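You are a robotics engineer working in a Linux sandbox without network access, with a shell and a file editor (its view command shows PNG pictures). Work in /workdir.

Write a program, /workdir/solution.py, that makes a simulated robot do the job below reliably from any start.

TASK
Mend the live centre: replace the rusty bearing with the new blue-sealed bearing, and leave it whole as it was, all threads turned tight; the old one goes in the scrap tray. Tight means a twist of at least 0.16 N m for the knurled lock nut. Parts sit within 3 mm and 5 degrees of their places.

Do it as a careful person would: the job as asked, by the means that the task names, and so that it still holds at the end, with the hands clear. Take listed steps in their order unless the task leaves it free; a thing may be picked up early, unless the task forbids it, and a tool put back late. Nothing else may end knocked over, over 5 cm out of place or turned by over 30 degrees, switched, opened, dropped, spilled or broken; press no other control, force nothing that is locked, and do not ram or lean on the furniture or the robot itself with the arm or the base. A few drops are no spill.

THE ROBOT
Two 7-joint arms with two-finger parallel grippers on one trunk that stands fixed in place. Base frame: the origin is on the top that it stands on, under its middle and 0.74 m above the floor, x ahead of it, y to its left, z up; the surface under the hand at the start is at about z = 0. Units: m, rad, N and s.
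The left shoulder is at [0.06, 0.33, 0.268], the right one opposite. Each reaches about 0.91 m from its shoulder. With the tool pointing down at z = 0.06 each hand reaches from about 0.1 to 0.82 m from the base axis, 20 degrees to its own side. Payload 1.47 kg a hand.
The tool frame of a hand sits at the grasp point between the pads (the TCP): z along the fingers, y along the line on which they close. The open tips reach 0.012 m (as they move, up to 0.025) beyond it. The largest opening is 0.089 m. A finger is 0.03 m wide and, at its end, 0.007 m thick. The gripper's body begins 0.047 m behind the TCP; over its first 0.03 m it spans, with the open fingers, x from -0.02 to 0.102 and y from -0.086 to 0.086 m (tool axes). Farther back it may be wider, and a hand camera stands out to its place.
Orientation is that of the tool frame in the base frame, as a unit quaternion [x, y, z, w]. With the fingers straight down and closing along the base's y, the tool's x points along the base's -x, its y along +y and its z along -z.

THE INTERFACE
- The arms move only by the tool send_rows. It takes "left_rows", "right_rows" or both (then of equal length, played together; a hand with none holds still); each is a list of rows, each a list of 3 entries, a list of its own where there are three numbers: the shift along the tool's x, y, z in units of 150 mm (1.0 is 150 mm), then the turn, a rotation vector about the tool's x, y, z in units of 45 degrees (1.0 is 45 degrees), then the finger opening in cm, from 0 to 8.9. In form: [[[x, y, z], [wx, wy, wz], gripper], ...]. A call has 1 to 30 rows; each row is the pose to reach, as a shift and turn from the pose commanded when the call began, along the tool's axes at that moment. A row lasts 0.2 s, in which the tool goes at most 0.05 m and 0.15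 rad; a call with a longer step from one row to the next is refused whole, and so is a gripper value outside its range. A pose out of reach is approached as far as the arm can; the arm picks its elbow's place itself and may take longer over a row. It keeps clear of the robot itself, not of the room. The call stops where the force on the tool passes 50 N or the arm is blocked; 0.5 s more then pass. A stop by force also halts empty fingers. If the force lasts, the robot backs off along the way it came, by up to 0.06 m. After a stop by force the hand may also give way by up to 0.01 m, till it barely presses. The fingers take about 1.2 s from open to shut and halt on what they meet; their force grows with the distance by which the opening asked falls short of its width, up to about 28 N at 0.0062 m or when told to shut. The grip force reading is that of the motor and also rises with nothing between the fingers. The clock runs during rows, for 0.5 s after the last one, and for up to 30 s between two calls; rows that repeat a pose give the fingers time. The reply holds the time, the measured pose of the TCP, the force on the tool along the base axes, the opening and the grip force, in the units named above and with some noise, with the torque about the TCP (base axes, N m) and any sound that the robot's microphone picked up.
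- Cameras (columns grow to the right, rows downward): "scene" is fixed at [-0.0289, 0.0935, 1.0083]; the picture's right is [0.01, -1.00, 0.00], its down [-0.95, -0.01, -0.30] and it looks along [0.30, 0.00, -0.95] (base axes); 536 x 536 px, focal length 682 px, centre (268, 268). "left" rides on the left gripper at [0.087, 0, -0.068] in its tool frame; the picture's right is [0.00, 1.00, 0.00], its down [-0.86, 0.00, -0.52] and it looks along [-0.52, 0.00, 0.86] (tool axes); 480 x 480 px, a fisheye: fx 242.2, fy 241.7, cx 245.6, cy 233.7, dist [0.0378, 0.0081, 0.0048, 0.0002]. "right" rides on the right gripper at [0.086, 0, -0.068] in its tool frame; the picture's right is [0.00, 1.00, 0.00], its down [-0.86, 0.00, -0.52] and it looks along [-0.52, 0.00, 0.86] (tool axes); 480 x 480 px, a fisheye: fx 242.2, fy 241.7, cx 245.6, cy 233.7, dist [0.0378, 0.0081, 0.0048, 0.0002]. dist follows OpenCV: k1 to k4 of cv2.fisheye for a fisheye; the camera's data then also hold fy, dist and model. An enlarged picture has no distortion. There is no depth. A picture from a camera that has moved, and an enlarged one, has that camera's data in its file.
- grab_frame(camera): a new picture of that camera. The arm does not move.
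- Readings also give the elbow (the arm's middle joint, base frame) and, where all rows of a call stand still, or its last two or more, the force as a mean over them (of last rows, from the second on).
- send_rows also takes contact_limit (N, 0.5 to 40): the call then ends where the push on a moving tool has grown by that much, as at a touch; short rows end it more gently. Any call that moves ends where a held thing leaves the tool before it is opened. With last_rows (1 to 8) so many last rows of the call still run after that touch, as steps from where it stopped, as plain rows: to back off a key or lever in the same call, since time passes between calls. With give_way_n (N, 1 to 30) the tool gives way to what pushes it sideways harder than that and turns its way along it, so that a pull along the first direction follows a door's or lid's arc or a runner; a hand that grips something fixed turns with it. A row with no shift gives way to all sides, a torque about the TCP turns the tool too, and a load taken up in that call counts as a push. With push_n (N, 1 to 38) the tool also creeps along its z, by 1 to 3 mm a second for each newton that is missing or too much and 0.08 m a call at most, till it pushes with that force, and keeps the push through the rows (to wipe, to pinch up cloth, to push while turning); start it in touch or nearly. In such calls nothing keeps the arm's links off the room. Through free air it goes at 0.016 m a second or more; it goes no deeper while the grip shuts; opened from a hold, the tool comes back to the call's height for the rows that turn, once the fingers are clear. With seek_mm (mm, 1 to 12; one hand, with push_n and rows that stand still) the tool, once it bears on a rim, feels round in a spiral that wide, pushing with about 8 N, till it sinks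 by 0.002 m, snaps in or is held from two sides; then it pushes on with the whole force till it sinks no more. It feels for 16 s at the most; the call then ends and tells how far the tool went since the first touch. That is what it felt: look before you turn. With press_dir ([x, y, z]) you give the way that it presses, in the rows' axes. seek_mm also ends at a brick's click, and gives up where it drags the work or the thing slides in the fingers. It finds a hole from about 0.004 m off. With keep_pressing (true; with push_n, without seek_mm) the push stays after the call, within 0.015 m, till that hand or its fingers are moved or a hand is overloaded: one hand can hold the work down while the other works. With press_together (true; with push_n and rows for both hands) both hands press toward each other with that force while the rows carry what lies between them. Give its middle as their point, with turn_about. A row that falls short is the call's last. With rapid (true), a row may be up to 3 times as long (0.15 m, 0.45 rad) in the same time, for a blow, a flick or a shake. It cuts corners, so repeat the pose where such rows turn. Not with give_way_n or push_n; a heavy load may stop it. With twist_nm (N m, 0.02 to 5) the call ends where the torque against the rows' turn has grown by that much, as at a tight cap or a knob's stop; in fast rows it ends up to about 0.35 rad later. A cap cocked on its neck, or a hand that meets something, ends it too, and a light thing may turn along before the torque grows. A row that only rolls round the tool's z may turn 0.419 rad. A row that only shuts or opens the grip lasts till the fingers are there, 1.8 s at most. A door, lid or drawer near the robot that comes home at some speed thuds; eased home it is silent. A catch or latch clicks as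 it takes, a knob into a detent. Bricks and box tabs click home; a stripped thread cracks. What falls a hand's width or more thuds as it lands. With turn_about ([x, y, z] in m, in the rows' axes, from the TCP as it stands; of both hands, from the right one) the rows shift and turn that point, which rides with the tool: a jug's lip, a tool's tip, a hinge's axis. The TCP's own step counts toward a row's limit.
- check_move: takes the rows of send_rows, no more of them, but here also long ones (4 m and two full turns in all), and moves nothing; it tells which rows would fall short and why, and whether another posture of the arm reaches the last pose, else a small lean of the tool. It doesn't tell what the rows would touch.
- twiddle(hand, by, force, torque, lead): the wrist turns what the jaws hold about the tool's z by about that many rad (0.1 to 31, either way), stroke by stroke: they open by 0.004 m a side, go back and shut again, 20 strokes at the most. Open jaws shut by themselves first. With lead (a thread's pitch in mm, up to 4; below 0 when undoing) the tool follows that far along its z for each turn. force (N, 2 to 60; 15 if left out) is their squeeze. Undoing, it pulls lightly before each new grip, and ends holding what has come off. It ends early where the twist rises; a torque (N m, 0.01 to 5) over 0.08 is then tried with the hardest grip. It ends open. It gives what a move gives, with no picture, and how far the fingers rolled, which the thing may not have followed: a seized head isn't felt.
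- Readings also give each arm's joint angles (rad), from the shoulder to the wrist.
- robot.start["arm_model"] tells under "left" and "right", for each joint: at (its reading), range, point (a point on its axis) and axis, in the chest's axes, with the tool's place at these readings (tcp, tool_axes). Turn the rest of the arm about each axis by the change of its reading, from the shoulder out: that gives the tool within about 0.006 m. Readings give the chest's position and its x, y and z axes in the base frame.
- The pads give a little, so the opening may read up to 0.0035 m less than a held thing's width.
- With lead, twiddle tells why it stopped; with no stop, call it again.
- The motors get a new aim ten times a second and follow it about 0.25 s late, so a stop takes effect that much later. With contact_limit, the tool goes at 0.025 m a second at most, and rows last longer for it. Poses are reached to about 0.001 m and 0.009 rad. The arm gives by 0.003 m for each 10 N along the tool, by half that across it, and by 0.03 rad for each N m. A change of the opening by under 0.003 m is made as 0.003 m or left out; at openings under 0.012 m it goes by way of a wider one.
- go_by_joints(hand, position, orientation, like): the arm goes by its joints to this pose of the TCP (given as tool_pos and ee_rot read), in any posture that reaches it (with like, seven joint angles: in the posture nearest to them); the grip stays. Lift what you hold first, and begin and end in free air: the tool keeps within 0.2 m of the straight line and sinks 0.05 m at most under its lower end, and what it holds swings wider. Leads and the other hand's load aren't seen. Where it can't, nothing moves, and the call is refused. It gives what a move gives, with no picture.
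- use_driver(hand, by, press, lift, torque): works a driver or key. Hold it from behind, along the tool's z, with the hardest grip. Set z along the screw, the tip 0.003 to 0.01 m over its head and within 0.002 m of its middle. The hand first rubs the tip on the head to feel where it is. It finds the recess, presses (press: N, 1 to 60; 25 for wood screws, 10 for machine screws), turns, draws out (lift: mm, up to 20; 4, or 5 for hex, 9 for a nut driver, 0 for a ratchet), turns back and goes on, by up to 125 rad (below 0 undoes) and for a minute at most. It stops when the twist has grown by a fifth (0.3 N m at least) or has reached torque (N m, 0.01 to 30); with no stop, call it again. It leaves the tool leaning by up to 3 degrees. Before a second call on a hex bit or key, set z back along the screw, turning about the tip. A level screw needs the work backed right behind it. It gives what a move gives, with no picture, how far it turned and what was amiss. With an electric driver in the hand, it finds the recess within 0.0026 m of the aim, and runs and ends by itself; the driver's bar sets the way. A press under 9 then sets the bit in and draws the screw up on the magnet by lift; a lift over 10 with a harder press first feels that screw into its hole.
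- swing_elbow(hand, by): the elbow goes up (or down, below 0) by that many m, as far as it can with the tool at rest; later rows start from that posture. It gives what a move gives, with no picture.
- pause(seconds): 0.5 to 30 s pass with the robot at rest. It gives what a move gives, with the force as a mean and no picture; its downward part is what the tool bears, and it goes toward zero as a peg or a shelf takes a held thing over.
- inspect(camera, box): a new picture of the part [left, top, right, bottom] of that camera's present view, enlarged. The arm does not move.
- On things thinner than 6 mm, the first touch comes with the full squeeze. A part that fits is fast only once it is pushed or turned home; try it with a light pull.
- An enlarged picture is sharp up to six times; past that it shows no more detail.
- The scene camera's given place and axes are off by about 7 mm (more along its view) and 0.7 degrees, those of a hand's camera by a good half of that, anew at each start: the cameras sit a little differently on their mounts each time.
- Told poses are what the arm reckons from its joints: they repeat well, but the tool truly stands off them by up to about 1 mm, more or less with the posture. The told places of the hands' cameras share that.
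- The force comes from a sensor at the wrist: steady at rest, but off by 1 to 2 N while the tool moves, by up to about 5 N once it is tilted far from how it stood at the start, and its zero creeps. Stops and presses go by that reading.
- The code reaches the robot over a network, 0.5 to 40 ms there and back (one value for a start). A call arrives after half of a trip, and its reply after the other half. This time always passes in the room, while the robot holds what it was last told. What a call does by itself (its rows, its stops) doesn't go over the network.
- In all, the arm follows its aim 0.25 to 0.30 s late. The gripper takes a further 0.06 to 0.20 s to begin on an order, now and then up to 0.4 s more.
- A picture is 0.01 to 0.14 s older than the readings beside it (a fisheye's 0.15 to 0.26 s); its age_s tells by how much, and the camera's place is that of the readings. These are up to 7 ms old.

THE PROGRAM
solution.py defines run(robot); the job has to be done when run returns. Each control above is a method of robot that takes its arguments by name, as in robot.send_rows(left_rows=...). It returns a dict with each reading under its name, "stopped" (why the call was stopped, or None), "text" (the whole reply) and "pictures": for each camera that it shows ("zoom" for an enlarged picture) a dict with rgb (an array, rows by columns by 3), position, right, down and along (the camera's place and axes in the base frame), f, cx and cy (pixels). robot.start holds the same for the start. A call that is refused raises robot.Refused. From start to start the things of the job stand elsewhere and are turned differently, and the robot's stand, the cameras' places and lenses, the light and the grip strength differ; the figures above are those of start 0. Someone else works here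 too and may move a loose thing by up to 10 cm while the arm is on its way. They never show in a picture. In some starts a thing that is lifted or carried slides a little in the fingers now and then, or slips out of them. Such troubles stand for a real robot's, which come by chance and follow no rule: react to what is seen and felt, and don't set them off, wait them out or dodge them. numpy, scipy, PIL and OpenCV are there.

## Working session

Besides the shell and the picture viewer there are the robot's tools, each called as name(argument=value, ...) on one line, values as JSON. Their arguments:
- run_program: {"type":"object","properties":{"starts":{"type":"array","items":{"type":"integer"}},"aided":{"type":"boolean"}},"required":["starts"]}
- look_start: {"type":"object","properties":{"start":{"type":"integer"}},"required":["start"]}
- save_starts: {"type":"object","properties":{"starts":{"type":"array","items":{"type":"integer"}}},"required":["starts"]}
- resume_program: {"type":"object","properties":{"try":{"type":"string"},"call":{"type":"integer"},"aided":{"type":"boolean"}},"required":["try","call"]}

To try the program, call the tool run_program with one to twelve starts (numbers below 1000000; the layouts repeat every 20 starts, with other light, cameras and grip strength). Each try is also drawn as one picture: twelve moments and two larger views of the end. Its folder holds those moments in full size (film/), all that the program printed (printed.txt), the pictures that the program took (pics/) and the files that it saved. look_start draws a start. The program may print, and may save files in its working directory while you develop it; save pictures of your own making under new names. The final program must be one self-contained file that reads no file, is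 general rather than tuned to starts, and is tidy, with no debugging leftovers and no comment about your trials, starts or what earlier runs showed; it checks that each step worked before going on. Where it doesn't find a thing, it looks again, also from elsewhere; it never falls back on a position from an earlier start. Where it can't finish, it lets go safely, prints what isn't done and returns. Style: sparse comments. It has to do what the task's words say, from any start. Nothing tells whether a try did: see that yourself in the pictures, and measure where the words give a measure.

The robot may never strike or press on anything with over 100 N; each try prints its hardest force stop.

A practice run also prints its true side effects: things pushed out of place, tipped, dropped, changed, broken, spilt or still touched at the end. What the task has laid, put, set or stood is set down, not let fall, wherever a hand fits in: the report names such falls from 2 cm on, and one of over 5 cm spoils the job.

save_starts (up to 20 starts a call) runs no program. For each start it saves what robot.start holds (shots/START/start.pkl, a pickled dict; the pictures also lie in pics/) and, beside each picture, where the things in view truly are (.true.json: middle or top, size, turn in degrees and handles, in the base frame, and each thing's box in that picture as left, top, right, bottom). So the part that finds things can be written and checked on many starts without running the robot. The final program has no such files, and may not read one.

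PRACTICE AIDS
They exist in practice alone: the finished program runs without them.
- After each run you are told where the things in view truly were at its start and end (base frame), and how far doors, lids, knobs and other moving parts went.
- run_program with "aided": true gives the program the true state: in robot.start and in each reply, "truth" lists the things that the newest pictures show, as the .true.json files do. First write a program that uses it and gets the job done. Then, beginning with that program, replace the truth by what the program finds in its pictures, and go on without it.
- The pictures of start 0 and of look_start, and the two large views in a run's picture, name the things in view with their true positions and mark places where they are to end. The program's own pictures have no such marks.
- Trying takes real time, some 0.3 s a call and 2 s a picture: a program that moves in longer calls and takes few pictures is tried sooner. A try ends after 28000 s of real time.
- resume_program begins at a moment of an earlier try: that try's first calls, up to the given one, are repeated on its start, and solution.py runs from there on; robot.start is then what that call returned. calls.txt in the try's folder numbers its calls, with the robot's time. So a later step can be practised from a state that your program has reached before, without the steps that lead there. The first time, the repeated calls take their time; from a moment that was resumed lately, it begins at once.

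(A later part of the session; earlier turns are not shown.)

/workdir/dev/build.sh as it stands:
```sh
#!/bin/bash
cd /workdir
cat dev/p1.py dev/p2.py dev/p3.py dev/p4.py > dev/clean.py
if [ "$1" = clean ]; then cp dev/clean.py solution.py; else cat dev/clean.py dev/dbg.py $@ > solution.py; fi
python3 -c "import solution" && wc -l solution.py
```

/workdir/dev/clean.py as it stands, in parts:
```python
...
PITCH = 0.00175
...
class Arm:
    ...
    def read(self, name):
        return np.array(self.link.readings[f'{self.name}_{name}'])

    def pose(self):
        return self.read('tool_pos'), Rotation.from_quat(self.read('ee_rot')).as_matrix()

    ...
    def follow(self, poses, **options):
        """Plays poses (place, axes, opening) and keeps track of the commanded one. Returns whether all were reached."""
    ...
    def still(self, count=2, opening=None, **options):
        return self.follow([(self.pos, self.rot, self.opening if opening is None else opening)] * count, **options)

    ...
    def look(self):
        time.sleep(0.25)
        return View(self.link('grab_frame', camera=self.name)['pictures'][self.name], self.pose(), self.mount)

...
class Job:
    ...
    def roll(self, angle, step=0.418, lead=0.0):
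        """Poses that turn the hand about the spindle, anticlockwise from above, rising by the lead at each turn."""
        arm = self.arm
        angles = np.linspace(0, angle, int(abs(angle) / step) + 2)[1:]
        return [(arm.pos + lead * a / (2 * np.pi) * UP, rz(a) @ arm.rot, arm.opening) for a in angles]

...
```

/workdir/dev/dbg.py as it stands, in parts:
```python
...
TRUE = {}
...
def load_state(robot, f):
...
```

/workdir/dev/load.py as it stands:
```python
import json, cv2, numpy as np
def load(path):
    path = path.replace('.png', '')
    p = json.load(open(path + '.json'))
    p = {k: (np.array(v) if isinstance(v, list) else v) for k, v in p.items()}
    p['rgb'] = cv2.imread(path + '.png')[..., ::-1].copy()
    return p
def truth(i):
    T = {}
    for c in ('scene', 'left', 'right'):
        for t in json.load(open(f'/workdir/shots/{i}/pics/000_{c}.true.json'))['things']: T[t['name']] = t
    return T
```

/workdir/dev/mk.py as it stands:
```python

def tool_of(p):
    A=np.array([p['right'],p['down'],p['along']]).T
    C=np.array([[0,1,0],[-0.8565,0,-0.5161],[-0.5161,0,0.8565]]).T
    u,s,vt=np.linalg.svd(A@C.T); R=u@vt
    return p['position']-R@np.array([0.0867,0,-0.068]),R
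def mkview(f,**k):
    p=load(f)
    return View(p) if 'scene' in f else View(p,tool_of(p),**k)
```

resume_program(try="008_start14", call=277, aided=true)

```text
start 14: the program ran to its end; ended at 506 s after 43 calls; force stops 0; side effects: centre nut is still touched; picture: runs/010_start14/film.png
truly, at the start (base frame, m): blue-sealed bearing middle [0.044, 0.141, 0.006], turned 24.0 degrees; cone head middle [0.141, -0.057, 0.076], turned -45.0 degrees; centre scrap top [0.354, -0.269, 0.004], turned -45.0 degrees; leaflet middle [0.355, 0.022, 0.133], turned -35.0 degrees; blue valve middle [0.481, -0.382, 0.038], turned -45.0 degrees; scrap tray middle [0.354, -0.269, 0.014], turned -45.0 degrees; red valve middle [0.523, -0.424, 0.038], turned -45.0 degrees; valve block middle [0.523, -0.424, 0.008], turned -45.0 degrees; yellow valve middle [0.566, -0.466, 0.038], turned -45.0 degrees
truly, at the end (base frame, m): blue-sealed bearing middle [0.044, 0.141, 0.006], turned 24.0 degrees; brass spacer middle [0.141, -0.057, 0.045], turned -45.0 degrees; red-sealed bearing middle [0.142, -0.057, 0.07], turned -44.0 degrees; cone head middle [-0.033, -0.13, 0.044], turned 135.0 degrees; knurled lock nut middle [0.141, -0.057, 0.084], turned 99.0 degrees; rusty bearing middle [0.354, -0.269, 0.01], turned -90.0 degrees; centre scrap top [0.354, -0.269, 0.004], turned -45.0 degrees; leaflet middle [0.355, 0.022, 0.133], turned -35.0 degrees; scrap tray middle [0.354, -0.269, 0.014], turned -45.0 degrees
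nd3 p=[0.142, -0.0558, 0.1038] yaw=-45 tilt=0.5 F=[0.9, -0.3, -0.5] Tz=-0.190 w=0.0292  
undone 0.03 [ 0.    0.11 -0.19]
      #257 487.5 send3 p=[0.142, -0.0558, 0.1038] yaw=-44 tilt=0.4 F=[0.8, 0.0, -0.6] Tz=-0.170 w=0.0292  
undone 0.04 [ 0.    0.1  -0.17]
      #258 488.7 send3 p=[0.1421, -0.0558, 0.1038] yaw=-44 tilt=0.5 F=[1.0, 0.1, -0.5] Tz=-0.240 w=0.0292  
undone 0.05 [-0.01  0.13 -0.24]
      #259 489.8 send3 p=[0.1421, -0.0558, 0.1038] yaw=-43 tilt=0.5 F=[0.8, 0.1, -0.6] Tz=-0.280 w=0.0287  
undone 0.06 [-0.02  0.11 -0.28]
      #260 491.0 send3 p=[0.1421, -0.0559, 0.1038] yaw=-43 tilt=0.5 F=[0.9, -0.2, -0.6] Tz=-0.230 w=0.0287  
undone 0.07 [ 0.01  0.1  -0.23]
      #261 492.2 send3 p=[0.1421, -0.0559, 0.1038] yaw=-42 tilt=0.5 F=[0.8, 0.1, -0.5] Tz=-0.260 w=0.0287  
undone 0.08 [ 0.    0.1  -0.26]
      #262 493.3 send3 p=[0.1421, -0.0559, 0.1038] yaw=-41 tilt=0.5 F=[0.7, 0.1, -0.5] Tz=-0.230 w=0.0287  
undone 0.09 [ 0.01  0.13 -0.23]
      #263 494.5 send3 p=[0.1421, -0.0558, 0.1038] yaw=-41 tilt=0.5 F=[0.5, -0.1, -0.3] Tz=-0.270 w=0.0287  
undone 0.1 [ 0.01  0.09 -0.27]
      #264 495.7 send3 p=[0.1421, -0.0558, 0.1038] yaw=-40 tilt=0.5 F=[0.6, 0.4, -0.5] Tz=-0.290 w=0.0287  
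undone 0.11 [-0.02  0.12 -0.29]
      #265 496.8 send3 p=[0.1421, -0.0558, 0.1038] yaw=-40 tilt=0.5 F=[0.5, -0.3, 0.0] Tz=-0.240 w=0.0287  
undone 0.12 [ 0.04  0.08 -0.24]
      #266 498.0 send3 p=[0.1421, -0.0558, 0.1038] yaw=-39 tilt=0.5 F=[0.8, 0.2, -0.6] Tz=-0.280 w=0.0287  
undone 0.13 [ 0.    0.13 -0.28]
      #267 499.1 send3 p=[0.1422, -0.0559, 0.1038] yaw=-39 tilt=0.3 F=[0.3, 0.6, -0.4] Tz=-0.290 w=0.0287  
undone 0.14 [-0.03  0.1  -0.29]
      #268 500.3 send3 p=[0.1422, -0.0559, 0.1038] yaw=-38 tilt=0.2 F=[0.5, 0.5, -0.5] Tz=-0.260 w=0.0287  
undone 0.15 [-0.03  0.11 -0.26]
      #269 501.5 send3 p=[0.1422, -0.0559, 0.1038] yaw=-38 tilt=0.2 F=[0.2, 0.4, -0.4] Tz=-0.270 w=0.0287  
undone 0.16 [ 0.    0.1  -0.27]
      #270 502.6 send3 p=[0.1423, -0.0559, 0.1038] yaw=-37 tilt=0.3 F=[0.5, 0.3, -0.4] Tz=-0.280 w=0.0287  
undone 0.17 [ 0.    0.13 -0.28]
      #271 503.8 send3 p=[0.1423, -0.0558, 0.1039] yaw=-36 tilt=0.4 F=[0.7, 0.8, -0.6] Tz=-0.270 w=0.0287  
undone 0.18 [-0.08  0.15 -0.27]
      #272 505.0 send3 p=[0.1423, -0.0558, 0.1039] yaw=-36 tilt=0.5 F=[0.6, 0.9, -0.1] Tz=-0.290 w=0.0287  
undone 0.19 [-0.09  0.15 -0.29]
      #273 506.1 send3 p=[0.1423, -0.0558, 0.1039] yaw=-35 tilt=0.5 F=[0.5, 0.4, -0.4] Tz=-0.260 w=0.0287  
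undone 0.2 [-0.05  0.09 -0.26]
```

```bash
cd /workdir; cut -c1-150 runs/010_start14/printed.txt | grep -v "^turned\|^undone" | head -32; grep -h -o "brass spacer[^;]*" runs/008_start14/*.txt | head
```

```text
      #231 456.2 send21 p=[0.1418, -0.0555, 0.1038] yaw=-24 tilt=0.2 F=[0.8, -0.5, -0.4] Tz=0.290 w=0.0299  
      #232 457.4 send3 p=[0.1418, -0.0556, 0.1039] yaw=-25 tilt=0.1 F=[0.7, -0.2, -0.6] Tz=0.320 w=0.0299  
      #233 458.6 send3 p=[0.1417, -0.0556, 0.1039] yaw=-26 tilt=0.1 F=[0.5, 0.3, -0.7] Tz=0.270 w=0.0299  
      #234 459.7 send3 p=[0.1417, -0.0556, 0.1039] yaw=-27 tilt=0.1 F=[0.3, 0.0, -0.6] Tz=0.250 w=0.0299  
      #235 460.9 send3 p=[0.1416, -0.0555, 0.1039] yaw=-28 tilt=0.1 F=[0.6, -0.4, -0.6] Tz=0.260 w=0.0299  
      #236 462.1 send3 p=[0.1415, -0.0555, 0.1039] yaw=-29 tilt=0.1 F=[0.7, -0.4, -0.3] Tz=0.230 w=0.0299  
      #237 463.2 send3 p=[0.1415, -0.0554, 0.1039] yaw=-30 tilt=0.1 F=[0.7, 0.3, -0.5] Tz=0.230 w=0.0299  
      #238 464.4 send3 p=[0.1417, -0.0556, 0.1039] yaw=-32 tilt=0.0 F=[0.9, -0.1, -0.3] Tz=0.170 w=0.0299  
      #239 465.6 send3 p=[0.1416, -0.0555, 0.1039] yaw=-33 tilt=0.2 F=[0.4, 0.0, -0.6] Tz=0.190 w=0.0296  
      #240 466.7 send3 p=[0.1416, -0.0555, 0.1039] yaw=-34 tilt=0.3 F=[0.9, -0.3, -0.5] Tz=0.180 w=0.0296  
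      #241 467.9 send3 p=[0.1416, -0.0554, 0.1039] yaw=-36 tilt=0.1 F=[0.9, -0.4, -0.4] Tz=0.120 w=0.0296  
      #242 469.1 send3 p=[0.1416, -0.0555, 0.1039] yaw=-37 tilt=0.1 F=[-0.3, 2.1, -0.2] Tz=0.110 w=0.0296  
      #243 470.2 send3 p=[0.1417, -0.0555, 0.1039] yaw=-38 tilt=0.2 F=[1.0, -0.2, -0.5] Tz=0.070 w=0.0296  
      #244 471.4 send3 p=[0.1416, -0.0554, 0.1039] yaw=-39 tilt=0.2 F=[0.5, -0.1, -0.7] Tz=0.080 w=0.0292  
      #245 472.6 send3 p=[0.1416, -0.0554, 0.1039] yaw=-40 tilt=0.3 F=[0.9, -0.3, -0.4] Tz=0.140 w=0.0292  
      #246 473.7 send3 p=[0.1417, -0.0555, 0.1039] yaw=-41 tilt=0.3 F=[1.3, -0.5, -0.1] Tz=0.170 w=0.0292  
      #247 474.9 send3 p=[0.1416, -0.0554, 0.1039] yaw=-42 tilt=0.3 F=[0.7, 0.1, -0.5] Tz=0.250 w=0.0287  
      #248 476.0 send3 p=[0.1417, -0.0555, 0.1039] yaw=-43 tilt=0.2 F=[1.0, 0.3, -0.5] Tz=0.320 w=0.0287  
      #249 477.2 send3 p=[0.1416, -0.0554, 0.1039] yaw=-44 tilt=0.2 F=[1.0, 0.2, -0.3] Tz=0.370 w=0.0292  
      #250 478.4 send3 p=[0.1416, -0.0554, 0.1039] yaw=-45 tilt=0.1 F=[-0.3, 2.5, -0.8] Tz=0.440 w=0.0292  
      #251 479.9 send5 p=[0.1416, -0.0554, 0.1039] yaw=-45 tilt=0.3 F=[-0.1, 2.4, -0.7] Tz=0.390 w=0.0292  
      #252 481.3 send2 p=[0.1418, -0.0557, 0.1038] yaw=-46 tilt=0.4 F=[0.9, -0.2, -0.6] Tz=0.000 w=0.0444  
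      #253 482.9 send2 p=[0.1419, -0.0556, 0.1038] yaw=-46 tilt=0.4 F=[0.8, -0.2, -0.4] Tz=0.010 w=0.0292  
      #254 484.0 send3 p=[0.1419, -0.0557, 0.1038] yaw=-45 tilt=0.4 F=[1.0, 0.0, -0.6] Tz=-0.080 w=0.0292  
      #255 485.2 send3 p=[0.142, -0.0557, 0.1038] yaw=-45 tilt=0.4 F=[0.9, -0.2, -0.6] Tz=-0.150 w=0.0292  
      #256 486.4 send3 p=[0.142, -0.0558, 0.1038] yaw=-45 tilt=0.5 F=[0.9, -0.3, -0.5] Tz=-0.190 w=0.0292  
      #257 487.5 send3 p=[0.142, -0.0558, 0.1038] yaw=-44 tilt=0.4 F=[0.8, 0.0, -0.6] Tz=-0.170 w=0.0292  
      #258 488.7 send3 p=[0.1421, -0.0558, 0.1038] yaw=-44 tilt=0.5 F=[1.0, 0.1, -0.5] Tz=-0.240 w=0.0292  
      #259 489.8 send3 p=[0.1421, -0.0558, 0.1038] yaw=-43 tilt=0.5 F=[0.8, 0.1, -0.6] Tz=-0.280 w=0.0287  
      #260 491.0 send3 p=[0.1421, -0.0559, 0.1038] yaw=-43 tilt=0.5 F=[0.9, -0.2, -0.6] Tz=-0.230 w=0.0287  
      #261 492.2 send3 p=[0.1421, -0.0559, 0.1038] yaw=-42 tilt=0.5 F=[0.8, 0.1, -0.5] Tz=-0.260 w=0.0287  
      #262 493.3 send3 p=[0.1421, -0.0559, 0.1038] yaw=-41 tilt=0.5 F=[0.7, 0.1, -0.5] Tz=-0.230 w=0.0287  
```

```bash
cd /workdir; sed -n 272,280p runs/008_start14/calls.txt; cat > dev/x1.py <<'E'
def run(robot):
    global VERBOSE
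    VERBOSE = 0
    j = load_state(robot, '/workdir/runs/008_start14/state_230.pkl')
    arm = j.arm
    arm.pos, arm.rot = arm.pose(); arm.opening = 0.0
    def show(tag):
        arm.look(); t = TRUE['nut']; R = arm.pose()[1]
        print(tag, 'hand %.1f' % np.degrees(np.arctan2(R[1, 0], R[0, 0])), 'nut', t['yaw'], t['centre'], 'T', arm.read('ft_torque'), 'w', arm.read('grip_width'), arm.read('grasp_force'))
    show('start')
    arm.follow(j.roll(-1.9, 0.1, PITCH), twist_nm=0.1)
    show('rolled')
    for k in range(24):
        poses = j.roll(-0.04, lead=PITCH)
        arm.follow(poses + poses[-1:] * 2)
        show('turned')
    arm.still(2, 0.044)
    show('open')
    arm.still(2, 0.0)
    for k in range(14):
        poses = j.roll(0.04)
        arm.follow(poses + poses[-1:] * 2)
        show('undone')
    print(TRUE['nut'])
E
dev/build.sh dev/x1.py
```

```text
272 437.4 s send_rows
273 443.6 s send_rows
274 446.1 s send_rows
275 447.5 s send_rows
276 453.2 s send_rows
277 454.2 s send_rows
278 455.3 s send_rows
279 456.2 s send_rows
280 457.4 s send_rows
1104 solution.py
```

resume_program(try="008_start14", call=276, aided=true)

```text
start 14: the program ran to its end; ended at 510 s after 82 calls; force stops 0; side effects: centre nut is still touched; picture: runs/011_start14/film.png
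truly, at the start (base frame, m): blue-sealed bearing middle [0.044, 0.141, 0.006], turned 24.0 degrees; cone head middle [0.141, -0.057, 0.076], turned -45.0 degrees; centre scrap top [0.354, -0.269, 0.004], turned -45.0 degrees; leaflet middle [0.355, 0.022, 0.133], turned -35.0 degrees; blue valve middle [0.481, -0.382, 0.038], turned -45.0 degrees; scrap tray middle [0.354, -0.269, 0.014], turned -45.0 degrees; red valve middle [0.523, -0.424, 0.038], turned -45.0 degrees; valve block middle [0.523, -0.424, 0.008], turned -45.0 degrees; yellow valve middle [0.566, -0.466, 0.038], turned -45.0 degrees
truly, at the end (base frame, m): blue-sealed bearing middle [0.044, 0.141, 0.006], turned 24.0 degrees; brass spacer middle [0.141, -0.057, 0.045], turned -45.0 degrees; red-sealed bearing middle [0.142, -0.057, 0.07], turned -44.0 degrees; cone head middle [-0.033, -0.13, 0.044], turned 135.0 degrees; knurled lock nut middle [0.141, -0.057, 0.084], turned 112.0 degrees; rusty bearing middle [0.354, -0.269, 0.01], turned -90.0 degrees; centre scrap top [0.354, -0.269, 0.004], turned -45.0 degrees; leaflet middle [0.355, 0.022, 0.133], turned -35.0 degrees; scrap tray middle [0.354, -0.269, 0.014], turned -45.0 degrees
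ned hand 63.6 nut 92.0 [0.141, -0.057, 0.084] T [0.05 0.14 0.27] w 0.0299 28.2
turned hand 61.5 nut 92.0 [0.141, -0.057, 0.084] T [0.01 0.18 0.26] w 0.0299 28.2
turned hand 58.8 nut 92.0 [0.141, -0.057, 0.084] T [0.05 0.11 0.2 ] w 0.0299 27.9
turned hand 56.5 nut 92.0 [0.141, -0.057, 0.084] T [0.04 0.14 0.18] w 0.0296 27.5
turned hand 54.3 nut 92.0 [0.141, -0.057, 0.084] T [0.01 0.13 0.13] w 0.0296 27.8
turned hand 51.8 nut 92.0 [0.141, -0.057, 0.084] T [0.07 0.08 0.06] w 0.0296 27.7
turned hand 49.5 nut 92.0 [0.141, -0.057, 0.084] T [0.05 0.14 0.13] w 0.0292 28.1
turned hand 47.6 nut 92.0 [0.141, -0.057, 0.084] T [0.05 0.11 0.26] w 0.0287 27.6
turned hand 45.4 nut 92.0 [0.141, -0.057, 0.084] T [0.01 0.08 0.41] w 0.0292 28.4
turned hand 43.4 nut 92.0 [0.141, -0.057, 0.084] T [0.02 0.09 0.45] w 0.0292 27.6
turned hand 40.7 nut 92.0 [0.141, -0.057, 0.084] T [0.02 0.11 0.41] w 0.0296 28.1
turned hand 38.4 nut 92.0 [0.141, -0.057, 0.084] T [0.01 0.09 0.36] w 0.0296 28.2
turned hand 36.3 nut 92.0 [0.141, -0.057, 0.084] T [0.02 0.07 0.34] w 0.0299 27.9
open hand 35.3 nut 92.0 [0.141, -0.057, 0.084] T [0.02 0.11 0.  ] w 0.044 0.1
undone hand 37.2 nut 92.0 [0.141, -0.057, 0.084] T [ 0.05  0.08 -0.19] w 0.0296 27.8
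undone hand 39.8 nut 92.0 [0.141, -0.057, 0.084] T [ 0.05  0.13 -0.15] w 0.0296 27.6
undone hand 42.2 nut 92.0 [0.141, -0.057, 0.084] T [ 0.02  0.08 -0.11] w 0.0296 27.3
undone hand 44.5 nut 92.0 [0.141, -0.057, 0.084] T [ 0.02  0.14 -0.05] w 0.0292 27.6
undone hand 46.7 nut 92.0 [0.141, -0.057, 0.084] T [-0.01  0.1  -0.25] w 0.0287 27.9
undone hand 49.0 nut 94.0 [0.141, -0.057, 0.084] T [-0.02  0.05 -0.26] w 0.0287 28.0
undone hand 51.0 nut 96.0 [0.141, -0.057, 0.084] T [-0.01  0.11 -0.26] w 0.0287 28.0
undone hand 53.5 nut 99.0 [0.141, -0.057, 0.084] T [ 0.    0.12 -0.28] w 0.0287 27.5
undone hand 55.5 nut 101.0 [0.141, -0.057, 0.084] T [ 0.    0.11 -0.25] w 0.0287 27.8
undone hand 58.2 nut 103.0 [0.141, -0.057, 0.084] T [ 0.    0.16 -0.2 ] w 0.0287 27.8
undone hand 60.3 nut 105.0 [0.141, -0.057, 0.084] T [ 0.06  0.13 -0.19] w 0.0287 28.4
undone hand 62.7 nut 108.0 [0.141, -0.057, 0.084] T [ 0.05  0.11 -0.17] w 0.0287 28.0
undone hand 65.1 nut 110.0 [0.141, -0.057, 0.084] T [-0.02  0.11 -0.15] w 0.0287 27.9
undone hand 67.5 nut 112.0 [0.141, -0.057, 0.084] T [ 0.02  0.11 -0.13] w 0.0287 28.0
{'name': 'knurled lock nut', 'centre': [0.141, -0.057, 0.084], 'size': [0.03, 0.03, 0.013], 'yaw': 112.0, 'tilt': 0, 'foot_top_z': [0.078, 0.091], 'clock': 509.7}
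```

```bash
cd /workdir; cut -c1-250 runs/011_start14/printed.txt
```

```text
start hand 91.0 nut 109.0 [0.141, -0.057, 0.084] T [0.01 0.13 0.02] w 0.0292 27.7
      #232 451.6 send19 p=[0.142, -0.0556, 0.1043] yaw=90 tilt=0.3 F=[0.4, -0.2, -0.5] Tz=-0.190 w=0.0292 {'twist_nm': 0.1} stopped in row 2 (right hand): the torque grew by the amount
rolled hand 90.0 nut 107.0 [0.141, -0.057, 0.084] T [ 0.05  0.13 -0.19] w 0.0292 27.4
turned hand 88.5 nut 105.0 [0.141, -0.057, 0.084] T [0.07 0.14 0.21] w 0.0292 28.2
turned hand 86.4 nut 103.0 [0.141, -0.057, 0.084] T [0.02 0.13 0.21] w 0.0292 27.8
turned hand 84.0 nut 101.0 [0.141, -0.057, 0.084] T [-0.04  0.15  0.2 ] w 0.0292 27.9
turned hand 81.9 nut 99.0 [0.141, -0.057, 0.084] T [0.03 0.1  0.24] w 0.0292 27.7
turned hand 79.6 nut 97.0 [0.141, -0.057, 0.084] T [0.06 0.14 0.3 ] w 0.0292 27.4
turned hand 77.4 nut 95.0 [0.141, -0.057, 0.084] T [0.02 0.13 0.31] w 0.0292 27.7
turned hand 75.1 nut 92.0 [0.141, -0.057, 0.084] T [0.04 0.1  0.34] w 0.0292 27.5
turned hand 72.9 nut 92.0 [0.141, -0.057, 0.084] T [0.07 0.12 0.46] w 0.0292 27.8
turned hand 70.7 nut 92.0 [0.141, -0.057, 0.084] T [-0.01  0.12  0.35] w 0.0296 28.1
turned hand 68.4 nut 92.0 [0.141, -0.057, 0.084] T [0.02 0.13 0.35] w 0.0296 28.3
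turned hand 66.0 nut 92.0 [0.141, -0.057, 0.084] T [-0.02  0.07  0.29] w 0.0299 27.7
turned hand 63.6 nut 92.0 [0.141, -0.057, 0.084] T [0.05 0.14 0.27] w 0.0299 28.2
turned hand 61.5 nut 92.0 [0.141, -0.057, 0.084] T [0.01 0.18 0.26] w 0.0299 28.2
turned hand 58.8 nut 92.0 [0.141, -0.057, 0.084] T [0.05 0.11 0.2 ] w 0.0299 27.9
turned hand 56.5 nut 92.0 [0.141, -0.057, 0.084] T [0.04 0.14 0.18] w 0.0296 27.5
turned hand 54.3 nut 92.0 [0.141, -0.057, 0.084] T [0.01 0.13 0.13] w 0.0296 27.8
turned hand 51.8 nut 92.0 [0.141, -0.057, 0.084] T [0.07 0.08 0.06] w 0.0296 27.7
turned hand 49.5 nut 92.0 [0.141, -0.057, 0.084] T [0.05 0.14 0.13] w 0.0292 28.1
turned hand 47.6 nut 92.0 [0.141, -0.057, 0.084] T [0.05 0.11 0.26] w 0.0287 27.6
turned hand 45.4 nut 92.0 [0.141, -0.057, 0.084] T [0.01 0.08 0.41] w 0.0292 28.4
turned hand 43.4 nut 92.0 [0.141, -0.057, 0.084] T [0.02 0.09 0.45] w 0.0292 27.6
turned hand 40.7 nut 92.0 [0.141, -0.057, 0.084] T [0.02 0.11 0.41] w 0.0296 28.1
turned hand 38.4 nut 92.0 [0.141, -0.057, 0.084] T [0.01 0.09 0.36] w 0.0296 28.2
turned hand 36.3 nut 92.0 [0.141, -0.057, 0.084] T [0.02 0.07 0.34] w 0.0299 27.9
open hand 35.3 nut 92.0 [0.141, -0.057, 0.084] T [0.02 0.11 0.  ] w 0.044 0.1
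undone hand 37.2 nut 92.0 [0.141, -0.057, 0.084] T [ 0.05  0.08 -0.19] w 0.0296 27.8
undone hand 39.8 nut 92.0 [0.141, -0.057, 0.084] T [ 0.05  0.13 -0.15] w 0.0296 27.6
undone hand 42.2 nut 92.0 [0.141, -0.057, 0.084] T [ 0.02  0.08 -0.11] w 0.0296 27.3
undone hand 44.5 nut 92.0 [0.141, -0.057, 0.084] T [ 0.02  0.14 -0.05] w 0.0292 27.6
undone hand 46.7 nut 92.0 [0.141, -0.057, 0.084] T [-0.01  0.1  -0.25] w 0.0287 27.9
undone hand 49.0 nut 94.0 [0.141, -0.057, 0.084] T [-0.02  0.05 -0.26] w 0.0287 28.0
undone hand 51.0 nut 96.0 [0.141, -0.057, 0.084] T [-0.01  0.11 -0.26] w 0.0287 28.0
undone hand 53.5 nut 99.0 [0.141, -0.057, 0.084] T [ 0.    0.12 -0.28] w 0.0287 27.5
undone hand 55.5 nut 101.0 [0.141, -0.057, 0.084] T [ 0.    0.11 -0.25] w 0.0287 27.8
undone hand 58.2 nut 103.0 [0.141, -0.057, 0.084] T [ 0.    0.16 -0.2 ] w 0.0287 27.8
undone hand 60.3 nut 105.0 [0.141, -0.057, 0.084] T [ 0.06  0.13 -0.19] w 0.0287 28.4
undone hand 62.7 nut 108.0 [0.141, -0.057, 0.084] T [ 0.05  0.11 -0.17] w 0.0287 28.0
undone hand 65.1 nut 110.0 [0.141, -0.057, 0.084] T [-0.02  0.11 -0.15] w 0.0287 27.9
undone hand 67.5 nut 112.0 [0.141, -0.057, 0.084] T [ 0.02  0.11 -0.13] w 0.0287 28.0
{'name': 'knurled lock nut', 'centre': [0.141, -0.057, 0.084], 'size': [0.03, 0.03, 0.013], 'yaw': 112.0, 'tilt': 0, 'foot_top_z': [0.078, 0.091], 'clock': 509.7}
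```

```bash
cd /workdir; cat dev/t10.py; cat dev/t6.py; ls runs/008_start8/pics | head -30; ls runs/008_start8/pics | wc -l
```

```text
import sys,pickle,time,glob; sys.path.insert(0,'dev')
from load import *; from mont import mont
exec(open('dev/clean.py').read()); exec(open('dev/mk.py').read())
np.set_printoptions(precision=2, suppress=True, linewidth=200)
things=make_things(); nut=things[4]
v=mkview('runs/008_start8/pics/450_right',mount=np.array([-0.0037,0.0057,0.002,-0.0024,-0.0031,-0.0008]))
b=np.array([0.078,0.0845,0]); print(search(v,nut,b,0.05), v.bench)
u=v.project(b+UP*0.006).astype(int)
P=b+nut.probes[0][1]; c=v.project(P).astype(int)
for k,n in enumerate('rbv'): print(n,v.tint[k][c[:,1],c[:,0]])
print(v.shows('black',P)); print(v.shows(nut.ground,nut.outskirts(b[None],np.eye(3)[None],v.eye)))
im=v.picture['rgb'][...,::-1]
mont([im.copy(),im[u[1]-50:u[1]+50,u[0]-50:u[0]+50].copy(),'runs/008_start8/pics/453_zoom.png'],'pics/m1.png',3,480)
import sys,time,glob; sys.path.insert(0,'dev')
from load import *; from mont import mont
exec(open('dev/p1.py').read()+open('dev/p2.py').read())
exec(open('dev/mk.py').read())
np.set_printoptions(precision=3, suppress=True, linewidth=200)
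plate,tray,cone,nut,red,spacer,rusty,blue=make_things()
def search(view,thing,centre,reach):
    o=np.arange(-reach,reach,0.0025)
    bases=lattice(centre[0]+o,centre[1]+o,[0.]).reshape(-1,3)
    d=view.eye-bases; frames=rz(np.arctan2(d[:,1],d[:,0]))
    return scan(view,thing,bases,frames)
ims=[]
for f in ['runs/004_start3/pics/%s_left'%n for n in ('092','102','122','14736','14740','14759')]+['runs/005_start12/pics/%s_right'%n for n in ('029','034','004')]:
    v=mkview(f); im=cv2.resize(v.picture['rgb'][...,::-1],None,fx=1.1,fy=1.1)
    for th in (cone,nut,red,spacer,rusty,blue):
        s,b,F=search(v,th,v.eye,0.4)
        if b is not None:
            u=(v.project(b+UP*th.height)*1.1).astype(int); cv2.circle(im,tuple(u),3,(0,0,255),-1); cv2.putText(im,'%s %.2f'%(th.name[:4],s),tuple(u),0,0.5,(0,255,255),1)
    ims.append(im)
mont(ims,'pics/m1.png',3,528)
000_left.json
000_left.png
000_right.json
000_right.png
000_scene.json
000_scene.png
007_right.json
007_right.png
008_zoom.json
008_zoom.png
011_right.json
011_right.png
012_zoom.json
012_zoom.png
014_right.json
014_right.png
015_zoom.json
015_zoom.png
017_right.json
017_right.png
018_zoom.json
018_zoom.png
021_right.json
021_right.png
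022_zoom.json
022_zoom.png
025_right.json
025_right.png
026_zoom.json
026_zoom.png
238
```

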